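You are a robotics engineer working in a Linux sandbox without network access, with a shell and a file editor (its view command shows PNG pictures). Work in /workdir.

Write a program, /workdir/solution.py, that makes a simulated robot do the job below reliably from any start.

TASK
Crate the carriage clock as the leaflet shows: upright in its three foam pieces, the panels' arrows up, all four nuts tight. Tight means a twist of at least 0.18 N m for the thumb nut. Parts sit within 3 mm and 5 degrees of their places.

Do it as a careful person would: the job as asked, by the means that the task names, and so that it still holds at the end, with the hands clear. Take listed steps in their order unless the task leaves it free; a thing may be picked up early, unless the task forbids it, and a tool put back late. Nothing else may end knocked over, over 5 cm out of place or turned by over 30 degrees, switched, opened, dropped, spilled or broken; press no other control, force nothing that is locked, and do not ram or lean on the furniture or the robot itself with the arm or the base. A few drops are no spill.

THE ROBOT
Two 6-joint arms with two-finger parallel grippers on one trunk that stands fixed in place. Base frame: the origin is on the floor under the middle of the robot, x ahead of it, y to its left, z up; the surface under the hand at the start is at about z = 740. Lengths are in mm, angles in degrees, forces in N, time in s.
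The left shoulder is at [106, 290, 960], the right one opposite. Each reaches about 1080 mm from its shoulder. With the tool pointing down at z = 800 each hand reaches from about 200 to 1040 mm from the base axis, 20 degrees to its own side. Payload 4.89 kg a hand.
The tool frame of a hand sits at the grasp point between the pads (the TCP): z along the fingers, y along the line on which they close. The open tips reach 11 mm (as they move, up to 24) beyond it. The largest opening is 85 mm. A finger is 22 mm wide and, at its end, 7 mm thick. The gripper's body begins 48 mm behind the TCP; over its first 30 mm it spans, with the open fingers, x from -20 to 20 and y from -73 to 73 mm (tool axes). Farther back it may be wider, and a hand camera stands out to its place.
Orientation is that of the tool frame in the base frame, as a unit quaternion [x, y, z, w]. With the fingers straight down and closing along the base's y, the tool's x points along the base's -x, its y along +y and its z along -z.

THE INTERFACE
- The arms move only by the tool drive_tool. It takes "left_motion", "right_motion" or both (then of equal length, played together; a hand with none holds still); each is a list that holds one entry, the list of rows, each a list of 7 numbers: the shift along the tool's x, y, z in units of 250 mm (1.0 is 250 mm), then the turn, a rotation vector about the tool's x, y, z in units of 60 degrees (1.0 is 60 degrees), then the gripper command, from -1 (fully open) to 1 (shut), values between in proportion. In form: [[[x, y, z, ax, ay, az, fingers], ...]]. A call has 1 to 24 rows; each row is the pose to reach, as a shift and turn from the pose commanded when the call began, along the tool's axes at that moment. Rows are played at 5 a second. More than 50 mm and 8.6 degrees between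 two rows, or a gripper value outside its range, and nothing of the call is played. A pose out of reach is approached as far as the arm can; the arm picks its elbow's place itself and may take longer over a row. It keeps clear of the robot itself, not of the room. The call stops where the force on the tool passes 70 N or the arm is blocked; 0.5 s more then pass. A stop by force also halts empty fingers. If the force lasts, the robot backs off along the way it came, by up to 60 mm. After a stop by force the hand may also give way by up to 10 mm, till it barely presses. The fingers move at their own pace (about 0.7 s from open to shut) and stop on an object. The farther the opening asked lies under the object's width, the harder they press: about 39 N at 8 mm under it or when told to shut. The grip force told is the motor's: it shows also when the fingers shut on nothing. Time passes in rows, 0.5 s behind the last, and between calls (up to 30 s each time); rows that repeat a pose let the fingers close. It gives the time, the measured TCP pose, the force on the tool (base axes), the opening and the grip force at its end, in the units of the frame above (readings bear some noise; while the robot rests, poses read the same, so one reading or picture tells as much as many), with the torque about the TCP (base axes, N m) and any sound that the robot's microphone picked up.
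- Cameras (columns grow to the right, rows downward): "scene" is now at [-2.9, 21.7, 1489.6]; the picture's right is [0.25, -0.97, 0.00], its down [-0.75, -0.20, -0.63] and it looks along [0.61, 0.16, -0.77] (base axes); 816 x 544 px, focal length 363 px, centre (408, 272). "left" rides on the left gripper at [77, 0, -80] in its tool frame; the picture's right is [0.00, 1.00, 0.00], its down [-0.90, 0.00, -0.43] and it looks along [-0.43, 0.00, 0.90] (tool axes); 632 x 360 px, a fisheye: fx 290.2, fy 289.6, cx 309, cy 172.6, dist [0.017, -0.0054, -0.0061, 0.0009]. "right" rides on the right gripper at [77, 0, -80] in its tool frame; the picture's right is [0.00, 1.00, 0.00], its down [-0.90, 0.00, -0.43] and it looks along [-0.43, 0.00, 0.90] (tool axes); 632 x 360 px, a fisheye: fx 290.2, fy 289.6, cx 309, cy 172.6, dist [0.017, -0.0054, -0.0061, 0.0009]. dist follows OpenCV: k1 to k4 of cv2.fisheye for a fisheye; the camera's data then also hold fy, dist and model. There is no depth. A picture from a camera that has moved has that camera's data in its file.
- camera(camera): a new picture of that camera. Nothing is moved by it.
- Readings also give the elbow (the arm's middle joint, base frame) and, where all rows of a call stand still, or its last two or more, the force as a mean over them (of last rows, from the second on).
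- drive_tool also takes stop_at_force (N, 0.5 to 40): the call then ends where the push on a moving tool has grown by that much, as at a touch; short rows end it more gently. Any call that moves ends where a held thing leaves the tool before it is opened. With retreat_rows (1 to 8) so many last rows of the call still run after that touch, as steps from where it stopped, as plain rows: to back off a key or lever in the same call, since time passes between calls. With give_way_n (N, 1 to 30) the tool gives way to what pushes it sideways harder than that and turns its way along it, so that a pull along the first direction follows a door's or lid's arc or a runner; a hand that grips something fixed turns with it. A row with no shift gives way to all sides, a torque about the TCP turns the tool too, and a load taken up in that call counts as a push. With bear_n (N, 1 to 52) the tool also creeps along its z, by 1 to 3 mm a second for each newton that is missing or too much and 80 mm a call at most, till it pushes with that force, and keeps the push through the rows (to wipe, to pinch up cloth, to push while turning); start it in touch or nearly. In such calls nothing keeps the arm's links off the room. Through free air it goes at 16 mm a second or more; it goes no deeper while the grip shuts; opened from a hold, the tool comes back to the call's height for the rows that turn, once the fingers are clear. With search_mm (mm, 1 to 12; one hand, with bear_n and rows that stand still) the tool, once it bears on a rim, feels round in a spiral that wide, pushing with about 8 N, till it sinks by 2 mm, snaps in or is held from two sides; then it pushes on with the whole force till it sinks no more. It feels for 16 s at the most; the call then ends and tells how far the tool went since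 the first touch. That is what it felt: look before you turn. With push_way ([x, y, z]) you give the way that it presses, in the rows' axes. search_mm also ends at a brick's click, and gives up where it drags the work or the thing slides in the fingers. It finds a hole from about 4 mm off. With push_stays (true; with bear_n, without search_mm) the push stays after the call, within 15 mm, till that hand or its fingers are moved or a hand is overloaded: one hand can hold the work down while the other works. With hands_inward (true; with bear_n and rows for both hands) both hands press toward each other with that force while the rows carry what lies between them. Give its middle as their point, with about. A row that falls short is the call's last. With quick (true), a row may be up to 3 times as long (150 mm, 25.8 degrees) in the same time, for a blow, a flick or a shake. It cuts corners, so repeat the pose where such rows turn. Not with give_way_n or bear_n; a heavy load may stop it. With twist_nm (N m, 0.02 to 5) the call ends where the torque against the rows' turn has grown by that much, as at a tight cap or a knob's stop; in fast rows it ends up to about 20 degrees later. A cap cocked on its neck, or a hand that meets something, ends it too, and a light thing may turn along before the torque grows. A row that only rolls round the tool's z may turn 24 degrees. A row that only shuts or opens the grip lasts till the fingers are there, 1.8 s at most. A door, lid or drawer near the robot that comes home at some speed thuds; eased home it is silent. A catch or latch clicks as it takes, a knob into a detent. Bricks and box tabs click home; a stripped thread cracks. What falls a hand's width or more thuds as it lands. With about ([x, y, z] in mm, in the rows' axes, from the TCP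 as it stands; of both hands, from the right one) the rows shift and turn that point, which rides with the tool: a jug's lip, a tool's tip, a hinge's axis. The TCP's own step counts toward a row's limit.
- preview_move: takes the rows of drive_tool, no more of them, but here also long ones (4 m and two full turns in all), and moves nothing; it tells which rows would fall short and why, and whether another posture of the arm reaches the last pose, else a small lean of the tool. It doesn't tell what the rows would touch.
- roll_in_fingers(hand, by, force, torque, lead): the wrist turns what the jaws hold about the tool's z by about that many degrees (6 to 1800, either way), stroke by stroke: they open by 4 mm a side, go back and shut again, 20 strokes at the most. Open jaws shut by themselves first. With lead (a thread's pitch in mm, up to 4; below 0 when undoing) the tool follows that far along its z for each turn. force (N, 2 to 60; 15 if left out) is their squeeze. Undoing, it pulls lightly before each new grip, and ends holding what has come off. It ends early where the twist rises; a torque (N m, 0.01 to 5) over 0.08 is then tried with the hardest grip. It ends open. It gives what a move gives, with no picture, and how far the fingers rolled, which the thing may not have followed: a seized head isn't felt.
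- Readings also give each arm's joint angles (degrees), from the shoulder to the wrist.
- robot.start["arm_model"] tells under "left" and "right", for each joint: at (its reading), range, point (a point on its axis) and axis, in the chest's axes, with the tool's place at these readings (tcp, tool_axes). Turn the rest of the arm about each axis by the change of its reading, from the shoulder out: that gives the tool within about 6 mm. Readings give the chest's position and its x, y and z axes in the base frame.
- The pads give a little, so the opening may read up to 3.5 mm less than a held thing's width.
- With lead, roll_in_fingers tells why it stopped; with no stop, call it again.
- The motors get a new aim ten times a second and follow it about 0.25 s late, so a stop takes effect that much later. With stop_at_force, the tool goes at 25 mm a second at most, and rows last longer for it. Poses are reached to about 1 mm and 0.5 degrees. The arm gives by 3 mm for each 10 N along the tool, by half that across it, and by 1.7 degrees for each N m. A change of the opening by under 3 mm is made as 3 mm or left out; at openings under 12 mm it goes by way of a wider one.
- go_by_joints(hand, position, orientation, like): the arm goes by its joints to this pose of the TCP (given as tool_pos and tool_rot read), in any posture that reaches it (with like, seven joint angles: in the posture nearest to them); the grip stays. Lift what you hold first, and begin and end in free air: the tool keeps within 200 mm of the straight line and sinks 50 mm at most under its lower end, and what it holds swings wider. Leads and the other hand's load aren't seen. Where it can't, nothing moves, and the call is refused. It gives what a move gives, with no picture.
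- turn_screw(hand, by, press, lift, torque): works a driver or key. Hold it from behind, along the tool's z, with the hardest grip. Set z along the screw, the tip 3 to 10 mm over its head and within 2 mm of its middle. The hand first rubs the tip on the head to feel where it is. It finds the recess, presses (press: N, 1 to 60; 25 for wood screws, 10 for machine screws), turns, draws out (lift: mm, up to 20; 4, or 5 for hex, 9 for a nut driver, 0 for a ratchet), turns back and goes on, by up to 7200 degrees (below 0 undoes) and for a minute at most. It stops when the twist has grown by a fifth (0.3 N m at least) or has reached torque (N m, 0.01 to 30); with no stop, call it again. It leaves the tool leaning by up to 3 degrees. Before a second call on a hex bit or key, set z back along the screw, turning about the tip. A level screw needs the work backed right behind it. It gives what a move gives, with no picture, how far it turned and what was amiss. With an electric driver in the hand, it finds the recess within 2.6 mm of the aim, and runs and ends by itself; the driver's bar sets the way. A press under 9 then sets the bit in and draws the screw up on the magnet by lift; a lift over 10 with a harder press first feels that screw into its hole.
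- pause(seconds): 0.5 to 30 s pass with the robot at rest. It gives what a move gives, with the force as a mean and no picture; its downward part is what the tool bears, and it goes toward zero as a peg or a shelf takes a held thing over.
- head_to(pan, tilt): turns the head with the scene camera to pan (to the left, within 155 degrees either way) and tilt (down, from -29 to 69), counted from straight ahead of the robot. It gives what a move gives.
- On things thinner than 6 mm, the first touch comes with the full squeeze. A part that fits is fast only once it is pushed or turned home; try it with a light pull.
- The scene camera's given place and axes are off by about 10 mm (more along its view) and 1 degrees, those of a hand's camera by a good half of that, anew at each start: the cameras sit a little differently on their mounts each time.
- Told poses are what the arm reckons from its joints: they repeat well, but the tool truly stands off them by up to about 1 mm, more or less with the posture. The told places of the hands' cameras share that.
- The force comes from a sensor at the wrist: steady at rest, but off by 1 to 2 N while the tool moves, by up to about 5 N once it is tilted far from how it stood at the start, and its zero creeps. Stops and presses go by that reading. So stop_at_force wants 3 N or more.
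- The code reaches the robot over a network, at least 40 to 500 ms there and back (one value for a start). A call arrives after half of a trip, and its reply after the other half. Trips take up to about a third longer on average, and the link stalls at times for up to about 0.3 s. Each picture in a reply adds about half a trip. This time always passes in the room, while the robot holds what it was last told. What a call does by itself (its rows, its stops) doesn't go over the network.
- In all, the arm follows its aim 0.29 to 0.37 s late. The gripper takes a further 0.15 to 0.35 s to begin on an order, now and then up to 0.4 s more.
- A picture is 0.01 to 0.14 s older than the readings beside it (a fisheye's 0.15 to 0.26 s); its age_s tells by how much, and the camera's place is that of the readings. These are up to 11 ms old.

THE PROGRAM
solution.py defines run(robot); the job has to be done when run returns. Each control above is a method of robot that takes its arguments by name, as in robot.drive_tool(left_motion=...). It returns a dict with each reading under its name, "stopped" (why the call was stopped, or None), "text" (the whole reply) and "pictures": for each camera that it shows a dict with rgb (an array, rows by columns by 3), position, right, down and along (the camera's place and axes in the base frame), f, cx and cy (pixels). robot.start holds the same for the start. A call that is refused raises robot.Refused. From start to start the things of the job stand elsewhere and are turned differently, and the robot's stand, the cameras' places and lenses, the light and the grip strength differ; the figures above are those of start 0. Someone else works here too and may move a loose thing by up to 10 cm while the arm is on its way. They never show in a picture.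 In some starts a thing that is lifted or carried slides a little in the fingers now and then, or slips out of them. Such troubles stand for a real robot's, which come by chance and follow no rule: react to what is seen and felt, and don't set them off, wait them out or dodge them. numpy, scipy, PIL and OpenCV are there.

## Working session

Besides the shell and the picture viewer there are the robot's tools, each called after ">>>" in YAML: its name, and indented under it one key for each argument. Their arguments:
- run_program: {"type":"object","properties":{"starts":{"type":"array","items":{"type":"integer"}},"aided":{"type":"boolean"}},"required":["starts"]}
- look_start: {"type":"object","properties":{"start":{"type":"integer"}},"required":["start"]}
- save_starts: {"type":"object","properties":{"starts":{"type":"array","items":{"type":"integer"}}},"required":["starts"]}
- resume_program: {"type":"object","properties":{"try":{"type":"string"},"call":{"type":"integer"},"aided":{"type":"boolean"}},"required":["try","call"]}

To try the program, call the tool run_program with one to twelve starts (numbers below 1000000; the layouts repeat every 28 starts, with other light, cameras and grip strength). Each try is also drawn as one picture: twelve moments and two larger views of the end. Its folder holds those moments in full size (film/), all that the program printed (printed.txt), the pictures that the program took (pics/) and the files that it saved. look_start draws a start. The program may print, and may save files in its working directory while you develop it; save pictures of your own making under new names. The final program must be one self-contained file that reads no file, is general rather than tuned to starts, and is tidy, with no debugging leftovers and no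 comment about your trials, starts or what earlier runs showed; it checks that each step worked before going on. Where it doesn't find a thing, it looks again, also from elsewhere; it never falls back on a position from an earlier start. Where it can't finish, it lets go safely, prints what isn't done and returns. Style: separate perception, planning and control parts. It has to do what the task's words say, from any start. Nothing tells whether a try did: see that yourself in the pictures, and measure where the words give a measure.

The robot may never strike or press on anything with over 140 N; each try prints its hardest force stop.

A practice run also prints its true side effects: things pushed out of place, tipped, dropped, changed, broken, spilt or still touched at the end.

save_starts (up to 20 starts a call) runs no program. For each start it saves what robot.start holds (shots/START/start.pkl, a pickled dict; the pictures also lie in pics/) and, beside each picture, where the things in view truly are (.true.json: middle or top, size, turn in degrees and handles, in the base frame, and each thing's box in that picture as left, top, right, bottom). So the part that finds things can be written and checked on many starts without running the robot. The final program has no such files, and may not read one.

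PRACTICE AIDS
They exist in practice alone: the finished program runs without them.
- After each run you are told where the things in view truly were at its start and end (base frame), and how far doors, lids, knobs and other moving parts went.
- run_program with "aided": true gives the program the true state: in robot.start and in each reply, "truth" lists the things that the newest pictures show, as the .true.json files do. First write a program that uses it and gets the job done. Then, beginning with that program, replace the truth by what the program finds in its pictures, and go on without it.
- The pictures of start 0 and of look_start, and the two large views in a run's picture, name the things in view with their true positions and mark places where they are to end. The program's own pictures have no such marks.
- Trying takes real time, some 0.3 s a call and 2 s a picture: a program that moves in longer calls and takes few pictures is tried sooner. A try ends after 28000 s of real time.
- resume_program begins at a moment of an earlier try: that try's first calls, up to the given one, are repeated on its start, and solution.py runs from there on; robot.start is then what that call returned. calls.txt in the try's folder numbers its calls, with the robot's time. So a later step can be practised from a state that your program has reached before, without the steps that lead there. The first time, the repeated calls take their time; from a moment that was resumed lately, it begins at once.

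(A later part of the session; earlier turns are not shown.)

```bash
cd /workdir; cat src/c_camera.py
```

```text
from b_shapes import *


# ======================================================================
# Perception: hand cameras and the fitting of shapes to their pictures
# ======================================================================

NOMINAL_MOUNT = pose((77.0, 0.0, -80.0), rot_z(90) @ rot_x(-25.55))

# Ranges of log red/green and log blue/green, both counted from the bench mat's, and of log brightness.
COLOURS = {
    "mat": ((-0.06, 0.06), (-0.06, 0.06), (4.2, 6.0)),
    "plywood": ((0.05, 0.55), (-0.65, -0.13), (3.0, 6.0)),
    "pine": ((0.20, 0.75), (-0.95, -0.33), (2.9, 6.0)),
    "mahogany": ((0.22, 0.65), (-0.52, -0.06), (3.4, 5.3)),
    "brass": ((-0.02, 0.60), (-1.70, -0.45), (3.0, 6.0)),
    "pink": ((0.16, 0.55), (0.00, 0.26), (4.3, 6.0)),
    "white": ((-0.01, 0.22), (-0.10, 0.12), (4.3, 6.0)),
    "paper": ((-0.05, 0.30), (-0.30, 0.12), (4.2, 6.0)),
    "black": ((-0.10, 0.20), (-0.08, 0.20), (2.4, 4.5)),
    "red": ((0.58, 3.00), (-0.40, 0.35), (2.8, 6.0)),
}
GLARE = 238


class Lens:
    """Projection of a pinhole or fisheye camera, from the data of one of its pictures."""

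    def __init__(self, picture):
        self.focal = np.array([picture["f"], picture.get("fy", picture["f"])], float)
        self.middle = np.array([picture["cx"], picture["cy"]], float)
        self.fisheye = picture.get("model") == "fisheye"
        self.dist = np.resize(np.append(picture.get("dist", []), np.zeros(4)), 4)
        self.size = np.array(picture["rgb"].shape[1::-1])

    def _radius(self, angle):
        if not self.fisheye:
            return np.tan(np.minimum(angle, 1.5))
        k, t = self.dist.tolist(), angle * angle
        return angle * (1 + t * (k[0] + t * (k[1] + t * (k[2] + t * k[3]))))

    def project(self, local):
        r = np.hypot(local[..., 0], local[..., 1]) + 1e-6
        scale = self._radius(np.minimum(np.arctan2(r, local[..., 2]), 1.5)) / r
        return local[..., :2] * scale[..., None] * self.focal.astype(local.dtype) + self.middle.astype(local.dtype)

    def rays(self, pixels):
        d = (np.asarray(pixels, float) - self.middle) / self.focal
        r = np.linalg.norm(d, axis=-1, keepdims=True) + 1e-9
        angles = np.linspace(0, 1.45, 400)
        angle = np.interp(r, self._radius(angles), angles)
        return np.concatenate([d / r * np.sin(angle), np.cos(angle)], -1)

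    def covers(self, pixels, margin=4):
        inside = ((pixels > margin) & (pixels < self.size - 1 - margin)).all(-1)
        return inside & (np.linalg.norm((pixels - self.middle) / self.focal, axis=-1) < 1.04)


class Mount:
    """Where a camera truly sits on its hand, and the tint in which it shows the bench mat."""

    def __init__(self):
        self.T = NOMINAL_MOUNT.copy()
        self.tint = np.zeros(3)


class View:
    """One picture of a hand camera, with the pose and opening of that hand."""

    def __init__(self, picture, mount, tool, opening):
        self.rgb = np.ascontiguousarray(picture["rgb"][..., :3], np.uint8)
        self.lens = Lens(picture)
        self.mount = mount
        self.opening = opening
        self._masks = {}
        left, _, right = np.linalg.svd(np.column_stack([picture[k] for k in ("right", "down", "along")]))
        self.tool = pose(tool[:3, 3], left @ right @ NOMINAL_MOUNT[:3, :3].T)

    @property
    def camera(self):
        return self.tool @ self.mount.T

    @cached_property
    def finger_boxes(self):
        boxes = hand_shape(round(self.opening)).boxes
        return boxes[boxes[:, 1, 2] > -80]

    @cached_property
    def tints(self):
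        logs = np.log(cv2.GaussianBlur(self.rgb, (3, 3), 0).astype(np.float32) + 12)
        return np.dstack([logs[..., 0] - logs[..., 1], logs[..., 2] - logs[..., 1], logs.mean(2)])

    def mask(self, colour):
        if colour not in self._masks:
            low, high = np.transpose(COLOURS[colour]) + self.mount.tint
            self._masks[colour] = cv2.inRange(self.tints, low, high) > 0
        return self._masks[colour]

    @cached_property
    def edge_maps(self):
        """For eight directions: how near each pixel is to a colour edge of that direction (0 to 255)."""
        smooth = cv2.GaussianBlur(np.sqrt(self.rgb.astype(np.float32) + 20) * 24, (0, 0), 1.0)
        dx, dy = cv2.Sobel(smooth, cv2.CV_32F, 1, 0), cv2.Sobel(smooth, cv2.CV_32F, 0, 1)
        xx, yy, xy = (dx * dx).sum(2), (dy * dy).sum(2), (dx * dy).sum(2)
        across, strength = 0.5 * np.arctan2(2 * xy, xx - yy), np.sqrt(np.hypot(xx - yy, 2 * xy))
        edges = cv2.Canny(*[(strength * f(across)).astype(np.int16) for f in (np.cos, np.sin)], 25, 50, L2gradient=True)
        maps = []
        for k in range(8):
            along = (edges > 0) & (np.abs(wrap(np.degrees(across) + 90 - 22.5 * k, 180)) < 20)
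            distance = cv2.distanceTransform((~along).astype(np.uint8), cv2.DIST_L2, 3)
            maps.append((255 / (1 + (distance / 2.0) ** 2)).astype(np.uint8))
        return np.array(maps)

    @cached_property
    def clear(self):
        """Mask of the pixels that are neither outside the lens's circle nor covered by the fingers."""
        width, height = self.lens.size
        pixels = grid_points(np.arange(0, height, 4) + 1.5, np.arange(0, width, 4) + 1.5)[:, ::-1]
        eye = self.mount.T[:3, 3]
        far = eye + 250 * self.lens.rays(pixels) @ self.mount.T[:3, :3].T
        free = self.lens.covers(pixels, 2) & ~rays_blocked(far, eye, grown(self.finger_boxes, 1.0))
        return np.kron(free.reshape(-(-height // 4), -1), np.ones((4, 4), bool))[:height, :width]

    def project(self, points):
        camera = self.camera.astype(points.dtype)
        return self.lens.project((points - camera[:3, 3]) @ camera[:3, :3])

    def cells(self, pixels):
        """Row and column indices of pixel positions; those beyond the picture fall on its rim."""
        return tuple(np.clip(np.rint(pixels[..., k]).astype(int), 0, self.lens.size[k] - 1) for k in (1, 0))

    def colour_at(self, points, colour):
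        """Which points are shown in a colour, and which could be: glare on metal tells nothing."""
        cells = self.cells(self.project(points))
        has, telling = self.mask(colour)[cells], self.clear[cells]
        if colour == "brass":
            telling &= has | (self.rgb[(*cells, 0)] < GLARE)
        return has & telling, telling

    def edge_nearness(self, pixels, along):
        direction = np.rint(np.arctan2(along[..., 1], along[..., 0]) * (8 / np.pi)).astype(int) % 8
        return self.edge_maps[(direction, *self.cells(pixels))] / np.float32(255)

    def hits_plane(self, pixels, z):
        camera = self.camera
        rays = self.lens.rays(pixels) @ camera[:3, :3].T
        return camera[:3, 3] + rays * ((z - camera[2, 3]) / np.minimum(rays[..., 2:], -1e-3))


def sample(image, pixels):
    """Bilinear look-up of an image at an array of pixel positions."""
    flat = np.asarray(pixels, np.float32).reshape(-1, 2)
    padded = np.resize(flat, (max(1, -(-len(flat) // 1024)), 1024, 2))
    values = cv2.remap(image, padded, None, cv2.INTER_LINEAR, borderMode=cv2.BORDER_REPLICATE)
    return values.reshape(-1, *image.shape[2:])[:len(flat)].reshape(*pixels.shape[:-1], *image.shape[2:])


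def rays_blocked(starts, eye, boxes, skip=1.5):
    """Which of the lines from the starts to the eye pass through any of the boxes."""
    way = (eye - starts).astype(np.float32)
    length = np.linalg.norm(way, axis=1, keepdims=True)
    slope = length / np.where(np.abs(way) < 1e-4, 1e-4, way)
    starts, boxes = starts.astype(np.float32), boxes.astype(np.float32)
    near, far = np.float32(skip), length
    for k in range(3):
        a = (boxes[:, 0, k] - starts[:, k, None]) * slope[:, k, None]
        b = (boxes[:, 1, k] - starts[:, k, None]) * slope[:, k, None]
        near, far = np.maximum(near, np.minimum(a, b)), np.minimum(far, np.maximum(a, b))
    return (near < far).any(1)


def hidden(points, view, bodies, fingers=None):
    """Which points the view cannot see for the bodies and, if a margin is given for them, its own fingers."""
    eye = view.camera[:3, 3]
    blocked = np.zeros(len(points), bool)
    if not len(points):
        return blocked
    middle = points.mean(0)
    way, reach = middle - eye, np.linalg.norm(points - middle, axis=1).max()
    screens = [] if fingers is None else [(view.tool, grown(view.finger_boxes, fingers))]
    for body in bodies:
        T = body.pose_in(view)
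        offset = apply(T, body.shape.centre) - eye
        along = np.clip(offset @ way / (way @ way), 0, 1)
        if np.linalg.norm(offset - along * way) < body.shape.radius + reach * along + 5:
            screens.append((T, body.shape.screens))
    for T, boxes in screens:
        back = inv(T)
        blocked |= rays_blocked(apply(back, points), apply(back, eye), boxes)
    return blocked


def visible_edges(body, view, others, spacing=2.5):
    """Edge points of a body that a view shows well: indices, places, pixels and pixel normals."""
    shape, T, eye = body.shape, body.pose_in(view), view.camera[:3, 3]
    sight = apply(inv(T), eye) - shape.points
    distance = np.linalg.norm(sight, axis=1)
    sight /= distance[:, None]
    scale = view.lens.focal[0] / distance
    facing = np.einsum("nij,nj->ni", shape.normals, sight)
    thin = (facing.min(1) > 0) & ((facing * shape.face_widths).min(1) * scale < 3.0)
    across = np.cross(shape.tangents, sight)
    usable = ((facing.max(1) > 0.03) | (shape.bulge != 0)) & ~thin & (np.linalg.norm(across, axis=1) > 0.25)
    index = np.flatnonzero(usable)
    index = index[::max(1, int(spacing / (3.0 * scale.mean())))]
    local = shape.points[index] + shape.bulge[index, None] * unit(across[index])
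    points = apply(T, local)
    pixels = view.project(points)
    keep = view.lens.covers(pixels)
    probes = apply(T, local + 0.4 * shape.normals[index].sum(1))[keep]
    screens = [body] + [other for other in others if other is not body]
    keep[keep] = ~hidden(probes, view, screens, {"fingers": None, "panel": 1.0 - 1.3 * body.on_hand}.get(body.kind, 1.0))
    index, points, pixels = index[keep], points[keep], pixels[keep]
    along = unit(view.project(points + 0.5 * shape.tangents[index] @ T[:3, :3].T) - pixels)
    return index, points, pixels, along[:, ::-1] * (-1, 1)


def find_steps(view, pixels, normals, reach):
    """The three best colour steps across each edge point: offsets (pixels) and strengths."""
    offsets = np.arange(-reach - 2, reach + 2.1, 0.5)
    lines = pixels[:, None] + offsets[:, None] * normals[:, None]
    along = (normals[:, ::-1] * (-1, 1))[:, None]
    strips = [sample(view.rgb, lines + t * along).astype(np.float32) for t in (-1.3, 0.0, 1.3)]
    profile = (strips[0] + strips[1] + strips[2]) / 3
    slope = np.linalg.norm(ndimage.gaussian_filter1d(profile, 1.3, axis=1, order=1), axis=2) * 2
    sideways = np.linalg.norm(ndimage.gaussian_filter1d(strips[2] - strips[0], 1.3, axis=1), axis=2) / 2.6
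    before, middle, after = slope[:, 2:-4], slope[:, 3:-3], slope[:, 4:-2]
    strength = (middle - 1.2 * sideways[:, 3:-3]) / np.sqrt((profile[:, 3:-3].mean(2) + 25) / 150)
    strength = np.where((middle > before) & (middle >= after), np.maximum(strength, 0), 0)
    fine = offsets[3:-3] + 0.25 * (after - before) / np.maximum(2 * middle - before - after, 1e-3)
    best = np.argsort(-strength * np.exp(-0.5 * (offsets[3:-3] / (reach + 1)) ** 2), axis=1)[:, :3]
    return np.take_along_axis(fine, best, 1), np.take_along_axis(strength, best, 1)


def step_weight(strength):
    return strength ** 2 / (strength ** 2 + 6.0 ** 2)


@dataclass
class EdgeMatch:
    """Colour steps found near the edges of one body in one view."""
    body: Body
    view: View
    index: np.ndarray
    points: np.ndarray
    gradient: np.ndarray     # pixels across the edge for each mm that its point moves
    offsets: np.ndarray
    strengths: np.ndarray

    def agreement(self, tolerance=1.0):
        return (step_weight(self.strengths) * np.exp(-0.5 * (self.offsets / tolerance) ** 2)).max(1)


def match_edges(body, view, others, reach):
    index, points, pixels, normals = visible_edges(body, view, others)
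    if len(index) < 3:
        return None
    moved = view.project(points[:, None] + 0.1 * np.eye(3))
    gradient = np.einsum("nkj,nj->nk", moved - pixels[:, None], normals) / 0.1
    return EdgeMatch(body, view, index, points, gradient, *find_steps(view, pixels, normals, reach))


def twist_pose(twist):
    return pose(twist[:3], spin(twist[3:]))


def twist_between(A, B):
    D = inv(A) @ B
    return np.concatenate([D[:3, 3], rotvec_of(D)])


def twist_rows(T, points, gradient):
    """How pixel offsets change with a small shift (mm) and turn (degrees) of the frame T."""
    local = gradient @ T[:3, :3]
    return np.hstack([local, np.radians(np.cross(apply(inv(T), points), local))])


# How far a pose is expected to lie from its first guess: x, y, z (mm), then turns (degrees).
RESTING = (30, 30, 0.5, 0.05, 0.05, 20)
FREE = (20, 20, 20, 20, 20, 20)
MOUNT_SPREAD = (5, 5, 5, 1, 1, 1)
ARM_SPREAD = (0.25, 0.25, 0.25, 0.03, 0.03, 0.03)


def fit(free, views, others=(), fixed=(), reaches=(8, 5, 3, 2), arm_spread=None):
    """Move bodies and mounts until the bodies' edges lie on colour steps in the views.

    free maps each body or mount to its expected spread (or covariance). Fixed bodies are matched but stay;
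    the others only hide things. With arm_spread each view's pose may give a little, too.
    Sets each body's support: the share of its visible edges that the pictures confirm.
    """
    free = dict(free)
    bodies = [b for b in free if isinstance(b, Body)] + list(fixed)
    screens = bodies + [b for b in others if b not in bodies]
    if arm_spread is not None:
        free.update({view: arm_spread for view in views})
    name = {item: "tool" if isinstance(item, View) else "T" for item in free}
    guess = {item: getattr(item, name[item]).copy() for item in free}
    column = {item: 6 * k for k, item in enumerate(free)}
    stiffness = block_diag(*[np.linalg.inv(np.diag(np.square(s, dtype=float)) if np.ndim(s) == 1 else s)
                             for s in free.values()])

    def matches_at(reach):
        pairs = [(b, v) for v in views for b in bodies if b.only_in in (None, v)]
        return [m for m in (match_edges(b, v, screens, reach) for b, v in pairs) if m]

    for reach in reaches:
        terms = []
        for m in matches_at(reach):
            frames = [(m.body, m.body.pose_in(m.view), 1), (m.view.mount, m.view.camera, -1)]
            if not m.body.on_hand:
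                frames.append((m.view, m.view.tool, -1))
            if m.body.sits_on:
                frames.append((m.body.sits_on, m.body.sits_on.T, 1))
            frames = [f for f in frames if f[0] in free]
            if frames:
                terms.append((m, np.concatenate([column[item] + np.arange(6) for item, _, _ in frames]),
                              np.hstack([sign * twist_rows(T, m.points, m.gradient) for _, T, sign in frames])))
        away = np.concatenate([twist_between(guess[item], getattr(item, name[item])) for item in free])
        step = np.zeros(len(away))
        for scale in np.geomspace(0.7 * reach, max(0.6, 0.2 * reach), 4):
            H, b = stiffness.copy(), -stiffness @ away
            for m, columns, J in terms:
                misfit = (m.offsets - (J @ step[columns])[:, None]) / scale
                weights = step_weight(m.strengths) * np.exp(-0.5 * misfit ** 2)
                pick = np.arange(len(J)), weights.argmax(1)
                weighted = J.T * weights[pick]
                H[np.ix_(columns, columns)] += weighted @ J
                b[columns] += weighted @ m.offsets[pick]
            step = np.linalg.solve(H, b)
        for item, k in column.items():
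            setattr(item, name[item], getattr(item, name[item]) @ twist_pose(step[k:k + 6]))

    matches = matches_at(2)
    for body in bodies:
        votes = np.concatenate([m.agreement() for m in matches if m.body is body] + [np.zeros(5)])
        body.support = float(votes.mean())
    return matches


@lru_cache(maxsize=64)
def sight_table(shape):
    """For each sample of a shape's edges, and each way from it to a cell of a cube: does the shape leave it free?"""
    pick = shape.samples[:400]
    probes = np.repeat(shape.points[pick] + 0.4 * shape.normals[pick].sum(1), 9 ** 3, axis=0)
    ways = np.tile(grid_points(*[np.arange(-4, 5)] * 3), (len(pick), 1))
    return ~rays_blocked(probes, probes + 100 * ways, shape.screens).reshape(len(pick), 9, 9, 9)


def edge_votes(shape, candidates, view, count=48, mask=None):
    """For a stack of poses: summed edge nearness of the edge points that a view would show, and their number."""
    pick = shape.samples[:count]
    local = (inv(view.camera) @ candidates).astype(np.float32)
    turn = local[:, :3, :3].transpose(0, 2, 1)
    points = shape.points[pick].astype(np.float32) @ turn + local[:, None, :3, 3]
    sights = -points @ local[:, :3, :3]
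    cells = np.rint(4 * sights / np.abs(sights).max(-1, keepdims=True)).astype(int) + 4
    seen = sight_table(shape)[(np.arange(len(pick)), *np.moveaxis(cells, -1, 0))]
    seen &= np.maximum(*[np.einsum("npk,pk->np", sights, shape.normals[pick, side]) for side in range(2)]) > 0
    pixels = view.lens.project(points)
    along = view.lens.project(points + shape.tangents[pick].astype(np.float32) @ turn) - pixels
    seen &= (view.clear if mask is None else mask)[view.cells(pixels)]
    return (view.edge_nearness(pixels, along) * seen).sum(1), seen.sum(1)


def colour_share(points, views, colour):
    """For each set of points in a stack: how often the views show them in a colour, of the times they can."""
    hits, seen = 0, 1e-3
    for view in views:
        has, telling = view.colour_at(points.astype(np.float32), colour)
        hits, seen = hits + has.sum(-1), seen + telling.sum(-1)
    return hits / seen


def calibrate_tint(views):
    """The commonest light tint under the cameras is the bench mat's."""
    tints = []
    for view in views:
        spots = grid_points(np.arange(480, 680, 8.0), view.camera[1, 3] + np.arange(-250, 250, 8.0), [TABLE_Z])
        cells = view.cells(view.project(spots))
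        tints.append(view.tints[cells][view.clear[cells]])
    tints = np.vstack(tints)
    levels = np.arange(-0.3, 0.2, 0.01)
    counts = ndimage.gaussian_filter(np.histogram2d(*tints[tints[:, 2] > 4.4, :2].T, levels)[0], 2)
    views[0].mount.tint[:2] = levels[list(np.unravel_index(counts.argmax(), counts.shape))] + 0.005


def calibrate_on_fingers(views):
    """Set the mount of one hand's camera so that the finger pads fall on their pictures."""
    mount = views[0].mount
    pads = [Body("fingers", pose(), True, pad_shape(view.opening), only_in=view) for view in views]
    shifts = grid_points(np.arange(-12, 12.1, 1.5), np.arange(-12, 12.1, 1.5), np.arange(-18, 18.1, 2))
    shifts = shifts @ mount.T[:3, :3].T
    votes = sum(edge_votes(pad.shape, view.tool @ poses(-shifts, np.eye(3)), view, 80, np.ones_like(view.clear))[0]
                for pad, view in zip(pads, views))
    mount.T = shifted(mount.T, shifts[votes.argmax()])
    fit({mount: MOUNT_SPREAD}, views, fixed=pads, reaches=(6, 4, 3, 2))
    for view in views:
        del view.clear
    return pads
```

```bash
cd /workdir; cat src/h_planner.py; grep -H PRINT runs/026_start135/log.txt
```

```text
from g_grasps import *


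# ======================================================================
# Planning: which hand takes which part, and along what route
# ======================================================================

HOVERS = (95.0, 42.0)       # how far behind a grasp the hand stops to look
HEADROOM = 15.0
MOST_LEAN = 62.0


class Skyline:
    """The height of the bodies over the bench, a little widened."""

    def __init__(self, bodies, widen=20):
        self.heights = np.full((130, 200), TABLE_Z)
        for body in bodies:
            corners, covered = body.corners, np.zeros(self.heights.shape, np.uint8)
            cv2.fillConvexPoly(covered, cv2.convexHull(np.int32(self._cells(corners)[::-1]).T.copy()), 1)
            self.heights = np.maximum(self.heights, covered * corners[:, 2].max())
        self.heights = ndimage.maximum_filter(self.heights, 2 * (widen // 10) + 1)

    def _cells(self, points):
        return tuple(np.clip(np.rint(points[..., k] / 10).astype(int) + first, 0, size - 1)
                     for k, first, size in ((0, 0, 130), (1, 100, 200)))

    def rise(self, points, floor=TABLE_Z):
        """By how much points have to rise to be over everything."""
        return float((np.maximum(self.heights[self._cells(points)], floor) - points[..., 2]).max())


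@dataclass(eq=False)
class Plan:
    """One hand takes a part and puts it into its slot, or, with no slot, upright on the bench."""
    side: str
    part: Body
    grasp: Grasp
    goal: np.ndarray = None     # the part's pose at the end, in the frame of the slot or the base frame
    slot: Slot = None
    opening_in: int = 0
    opening_out: int = 0

    @property
    def pick(self):
        return self.part.world @ self.grasp.T


def at_height(tool, z):
    return shifted(tool, UP * (z - tool[2, 3]))


def at_most(tool, x):
    return shifted(tool, (min(0.0, x - tool[0, 3]), 0, 0))


def righted(tool, share):
    """A tool pose with only a share of its lean."""
    return tool_pose(tool[:3, 3], heading_of(tool), share * lean_of(tool))


def strain(tool):
    """How awkward a tool pose is: best is straight down, with the camera on the robot's side."""
    lean = math.degrees(math.acos(np.clip(-tool[2, 2], -1, 1)))
    return math.inf if lean > MOST_LEAN else (lean / 25) ** 2 + (heading_of(tool) / 90) ** 2


def cheapest(options, judge, limit=math.inf):
    """Of (cost, option) pairs, the one whose cost is least once the judge has added to it."""
    best, chosen = limit, None
    for cost, option in sorted(options, key=lambda pair: pair[0]):
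        if cost >= best:
            break
        total = cost + judge(option)
        if total < best:
            best, chosen = total, option
    return best, chosen


class Planner:
    """Chooses grasps and routes for the scene as it is known."""

    def __init__(self, scene, chains):
        self.scene, self.chains = scene, chains
        self.failed_picks = []
        self._stations = {}

    @property
    def front(self):
        """Behind this x stand leaflets and other tall things: a hand goes there only straight ahead."""
        return self.scene.base.T[0, 3] if self.scene.base else 550.0

    @staticmethod
    def side_for(place, busy):
        """The arm that looks at a place: the one at work, unless that has to reach far across."""
        return busy if busy and abs(place[1]) < 200 else "left" if place[1] > 0 else "right"

    def within_reach(self, side, tool):
        """A tool pose, drawn toward the arm's own side of the bench until the arm reaches it."""
        chain = self.chains[side]
        way = unit((chain.home - tool[:3, 3]) * (1, 1, 0))
        for distance in range(0, 500, 20):
            if chain.solve(shifted(tool, way * distance)) is not None:
                return shifted(tool, way * distance)
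        return None

    @staticmethod
    def clear_height(skyline, tools, load, floor=TABLE_Z):
        """The height of the TCP at which the hand and its load pass over everything in some poses."""
        points = hand_shape(60).points[::5]
        if load:
            points = np.vstack([points, apply(load.T, load.shape.points[::4]), apply(load.T, load.shape.hull)])
        return skyline.rise(place_all(np.array([at_height(tool, 0) for tool in tools]), points), floor) + HEADROOM

    def lifted(self, side, tool, load, skyline):
        """The pose over a tool pose from which the hand can come forward; None if it is out of reach."""
        way = leg(tool, at_most(tool, self.front), 0, 20)
        for floor in (TABLE_Z + 110, TABLE_Z):
            over = at_height(tool, max(tool[2, 3], self.clear_height(skyline, way, load, floor)))
            if self.chains[side].solve(over) is not None:
                return over
        return None

    def way_out(self, part):
        """The shift that takes a part beside the crate from under its edge; none if it can rise straight up."""
        base, crate = self.scene.base, [self.scene.base] + self.scene.packed()
        if np.abs(apply(inv(base.T), part.centre)[:2]).max() > base.shape.bounds[1, 0]:
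            for shift in np.outer(range(0, 60, 10), unit((part.centre - base.centre) * (1, 1, 0)) + 0.1 * UP):
                if all(clearance(part.shape, shifted(part.world, shift + UP * height), crate, 2.0) > 1
                       for height in range(20, 180, 10)):
                    return shift
        return np.zeros(3)

    def route(self, side, start, goal, load):
        """Waypoints from one tool pose to another: up, forward, across, back and down."""
        chain, skyline = self.chains[side], Skyline(self.scene.bodies)
        if np.linalg.norm((goal - start)[:2, 3]) < 12 and gap(start, goal)[1] < 6:
            return [at_height(goal if goal[2, 3] < start[2, 3] else start, max(start[2, 3], goal[2, 3])), goal]
        first, last = (self.lifted(side, tool, load, skyline) for tool in (start, goal))
        first, last = start if first is None else first, goal if last is None else last
        routes = []
        for inset, share in itertools.product(range(0, 200, 40), (1, 0.5, 0)):
            a, b = (at_most(righted(tool, share), self.front - inset) for tool in (first, last))
            across = leg(a, b, chain.turn_between(a, b), 20)
            if share < 1:
                across += leg(first, a, 0, 20) + leg(b, last, 0, 20)
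            z = self.clear_height(skyline, across, load, TABLE_Z + 110)
            a, b = at_height(a, max(z, a[2, 3])), at_height(b, max(z, b[2, 3]))
            rise, sink = (at_height(tool, over[2, 3]) if share < 1 or tool[0, 3] <= self.front - inset else tool
                          for tool, over in ((first, a), (last, b)))
            points = [start]
            for point in (rise, a, b, sink, goal):
                if max(gap(points[-1], point)) > 0.5:
                    points.append(point)
            routes.append((chain.misses(points), points[1:] or [goal]))
            if not routes[-1][0]:
                break
        return min(routes, key=lambda route: route[0])[1]

    def station(self, side, part, grasp, tools):
        """What it costs to have the hand at a grasp and on the way there, and the opening to have."""
        key = side, part, np.round(tools[0], 2).tobytes()
        if key not in self._stations:
            others, load = self.scene.without(part), Body(part.kind, inv(grasp.T), True)
            cost, opening = self.cramp(tools, HOLDS[part.kind], others)
            if math.isfinite(cost):
                cost += self.stretch(side, tools, load, others)
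            if math.isfinite(cost):
                cost += self.snag(tools[0], HOLDS[part.kind], others)
            self._stations[key] = cost, opening
        return self._stations[key]

    @staticmethod
    def cramp(tools, hold, others):
        """The cost of too little room for the open hand, and the opening at which it is least."""
        best = (math.inf, 0)
        for opening in hold.openings:
            hand = hand_shape(opening)
            room = clearance(hand, tools[0], others, 6.0 if hold.soft else min(6.0, (opening - hold.width) / 2))
            if room > -2 and apply(tools[0], hand.hull)[:, 2].min() > TABLE_Z + 0.5:
                room = min(clearance(hand, tool, others, room) for tool in tools[1:])
                best = min(best, (0.1 * (6 - room) ** 2 + 8 * max(0.0, 1 - room), opening), key=lambda b: b[0])
            if room >= 4:
                break
        return best

    @staticmethod
    def snag(tool, hold, others):
        """The cost of what the shut fingers may catch on, at a grasp and straight over it."""
        room = 3.0
        for height in (0, 12, 28, 50, 80):
            room = clearance(hand_shape(hold.width), shifted(tool, UP * height), others, room)
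            if room < -0.5:
                return math.inf
        return (3 - room) ** 2

    def burden(self, part):
        """The cost of what lies on a part."""
        room = min(clearance(part.shape, shifted(part.world, UP * height), self.scene.without(part), -1.0)
                   for height in (10, 25, 50))
        return 3 * (-1 - room)

    def stretch(self, side, tools, load, others):
        """Infinite where the arm can't get to a grasp and away with the load; else the cost of clutter there."""
        chain = self.chains[side]
        joints = chain.solve(tools[0])
        if joints is None or chain.solve(tools[-2]) is None or self.lifted(side, tools[0], load, Skyline(others)) is None:
            return math.inf
        wrist = chain.wrist_points(joints)
        if Skyline(others, 50).rise(wrist) > -WRIST_RADIUS:
            return math.inf
        clutter = self.scene.clutter[np.linalg.norm(self.scene.clutter - tools[0][:3, 3], axis=1) < 400]
        near_hand = box_distance(apply(inv(tools[0]), clutter), hand_shape(40).solids) < 12
        near_wrist = cKDTree(wrist).query(clutter)[0] < WRIST_RADIUS + 10
        return min((near_hand | near_wrist).sum() / 25, 6.0)

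    def judge_pick(self, plan):
        tools = [backed(plan.pick, distance) for distance in (0, 15, 28, *HOVERS[::-1])]
        cost, plan.opening_in = self.station(plan.side, plan.part, plan.grasp, tools + [shifted(tools[-1], UP * 45)])
        alike = [np.abs(tools[0] - pick)[:3] < (0.3, 0.3, 0.3, 10) for pick in self.failed_picks]
        return cost + 6 * sum(test.all() for test in alike)

    def judge_place(self, plan):
        frame = shifted(self.scene.base.T @ plan.slot.T, UP * plan.slot.release) if plan.slot else pose()
        place = frame @ plan.goal @ plan.grasp.T
        tools = [shifted(place, UP * height) for height in (0, 15, 40, 60)]
        cost, plan.opening_out = self.station(plan.side, plan.part, plan.grasp, tools)
        return cost

    def awkward(self, side, tool):
        return strain(tool) + self.chains[side].stretch(tool)

    def picks(self, parts, busy):
        """Every way to take one of some parts in which the hand doesn't lean too far, with a first cost."""
        self._stations = {}
        burdens = {part: self.burden(part) for part in parts}
        for side, part in itertools.product(self.chains, parts):
            for grasp in grasps(part.kind):
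                cost = grasp.cost + self.awkward(side, part.world @ grasp.T) + 0.7 * (side != busy)
                cost += burdens[part] - min(burdens.values())
                if math.isfinite(cost):
                    yield cost, Plan(side, part, grasp)

    def straight_in(self, parts, slot, busy):
        """The best way to take one of some parts and put it into a slot, and its cost."""
        options, target = [], self.scene.base.T @ slot.T
        for cost, plan in self.picks(parts, busy):
            if abs(plan.grasp.lean) <= (0 if slot.kind == "nut" else 30) and plan.grasp.plain:
                for turn in symmetries(slot.kind):
                    more = abs(plan.grasp.lean) / 4 + 1.5 * self.awkward(plan.side, target @ turn @ plan.grasp.T)
                    options.append((cost + more, replace(plan, goal=turn, slot=slot)))

        def judge(plan):
            cost = self.judge_pick(plan)
            return cost + self.judge_place(plan) if math.isfinite(cost) else cost

        return cheapest(options, judge)

    def free_spots(self, part, count=14):
        """Places for a part on the bench, with room round them and in easy reach of both arms, with their costs."""
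        half = part.shape.bounds[1, :2]
        radius = np.linalg.norm(half)
        spots = self.scene.bare_spots(radius + 12)
        room = np.min([box_distance(apply(inv(body.world), spots), body.shape.bounds[None])
                       for body in self.scene.without(part)], 0)
        costs = np.linalg.norm((spots[:, :2] - (540, 0)) / (150, 250), axis=1) + 100 / np.clip(room - radius, 6, 70)
        costs += np.maximum(spots[:, 0] - self.front - 40, 0) / 4
        costs[room < half.min() + 12] = np.inf
        chosen = []
        for k in np.argsort(costs)[:np.isfinite(costs).sum()]:
            if len(chosen) < count and all(np.linalg.norm(spots[k] - spots[j]) > 35 for j in chosen):
                chosen.append(k)
        return [(costs[k], spots[k]) for k in chosen]

    def put_down(self, plan, spots):
        """The best place to stand a part that is taken as planned, and its cost."""
        options = []
        for extra, rest in resting_poses(plan.part.kind):
            if math.isfinite(strain(rest @ plan.grasp.T)):
                for (cost, spot), yaw in itertools.product(spots, range(0, 360, 30)):
                    goal = flat_pose(*spot, yaw) @ rest
                    cost += extra + self.awkward(plan.side, goal @ plan.grasp.T)
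                    options.append((cost, replace(plan, goal=goal, slot=None)))

        def judge(option):
            others = self.scene.without(plan.part)
            return self.judge_place(option) if clearance(plan.part.shape, option.goal, others) > 10 else math.inf

        return cheapest(options, judge)

    def by_way_of_bench(self, parts, busy):
        """The best way to stand one of some parts on the bench, to be taken anew, and its cost."""
        whole, spots = {}, {part: self.free_spots(part) for part in parts}
        parts = [part for part in parts if spots[part]]

        def least_to_come(plan):
            return (plan.grasp.lean / 25) ** 2 + spots[plan.part][0][0]

        def judge(plan):
            cost = self.judge_pick(plan)
            if math.isfinite(cost):
                more, whole[plan] = self.put_down(plan, spots[plan.part])
                cost += more - least_to_come(plan)
            return cost

        cost, plan = cheapest([(cost + least_to_come(plan), plan) for cost, plan in self.picks(parts, busy)], judge)
        return cost, whole.get(plan)

    def next_move(self, parts, slot, busy):
        """A plan that brings one of some parts into a slot, or nearer to it; None if there is none."""
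        upright = 0.55 if slot.kind == "panel" else 0.96
        cost, plan = self.straight_in([part for part in parts if abs(part.world[2, 2]) > upright], slot, busy)
        if cost > 20 and slot.kind != "panel":
            other_cost, other = self.by_way_of_bench(parts, busy)
            if other_cost + 10 < cost:
                cost, plan = other_cost, other
        self.cost = cost  # dev
        return plan

    def by_the_edge(self, post, busy):
        """The best way to take hold of a post beside the panels in its grooves; None if there is none."""
        options = []
        for (cost, plan), aside in itertools.product(self.picks([post], busy), (-17, 17)):
            if plan.grasp.plain and abs(plan.grasp.lean) <= 30:
                T = shifted(plan.grasp.T, aside * np.cross(plan.grasp.T[:3, 1], UP))
                options.append((cost, replace(plan, grasp=replace(plan.grasp, T=T))))
        return cheapest(options, self.judge_pick)[1]

    def in_the_way(self):
        """The loose parts that lie in or on the base."""
        inside = Body("room", self.scene.base.T, shape=Shape([block(166, 166, DECK_Z - 4, ROD_TOP_Z)]))
        return [part for part in self.scene.bodies if part.kind in HOLDS and not part.sits_on
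                and clearance(part.shape, part.T, [inside]) < 3]
runs/026_start135/log.txt:PRINT cradle: the cradle is not where it was
runs/026_start135/log.txt:PRINT post: the post left the fingers
runs/026_start135/log.txt:PRINT post: the post lies otherwise than planned
runs/026_start135/log.txt:PRINT panel: the panel lies otherwise than planned
runs/026_start135/log.txt:PRINT panel: the panel lies otherwise than planned
runs/026_start135/log.txt:PRINT panel: the panel did not go in
```

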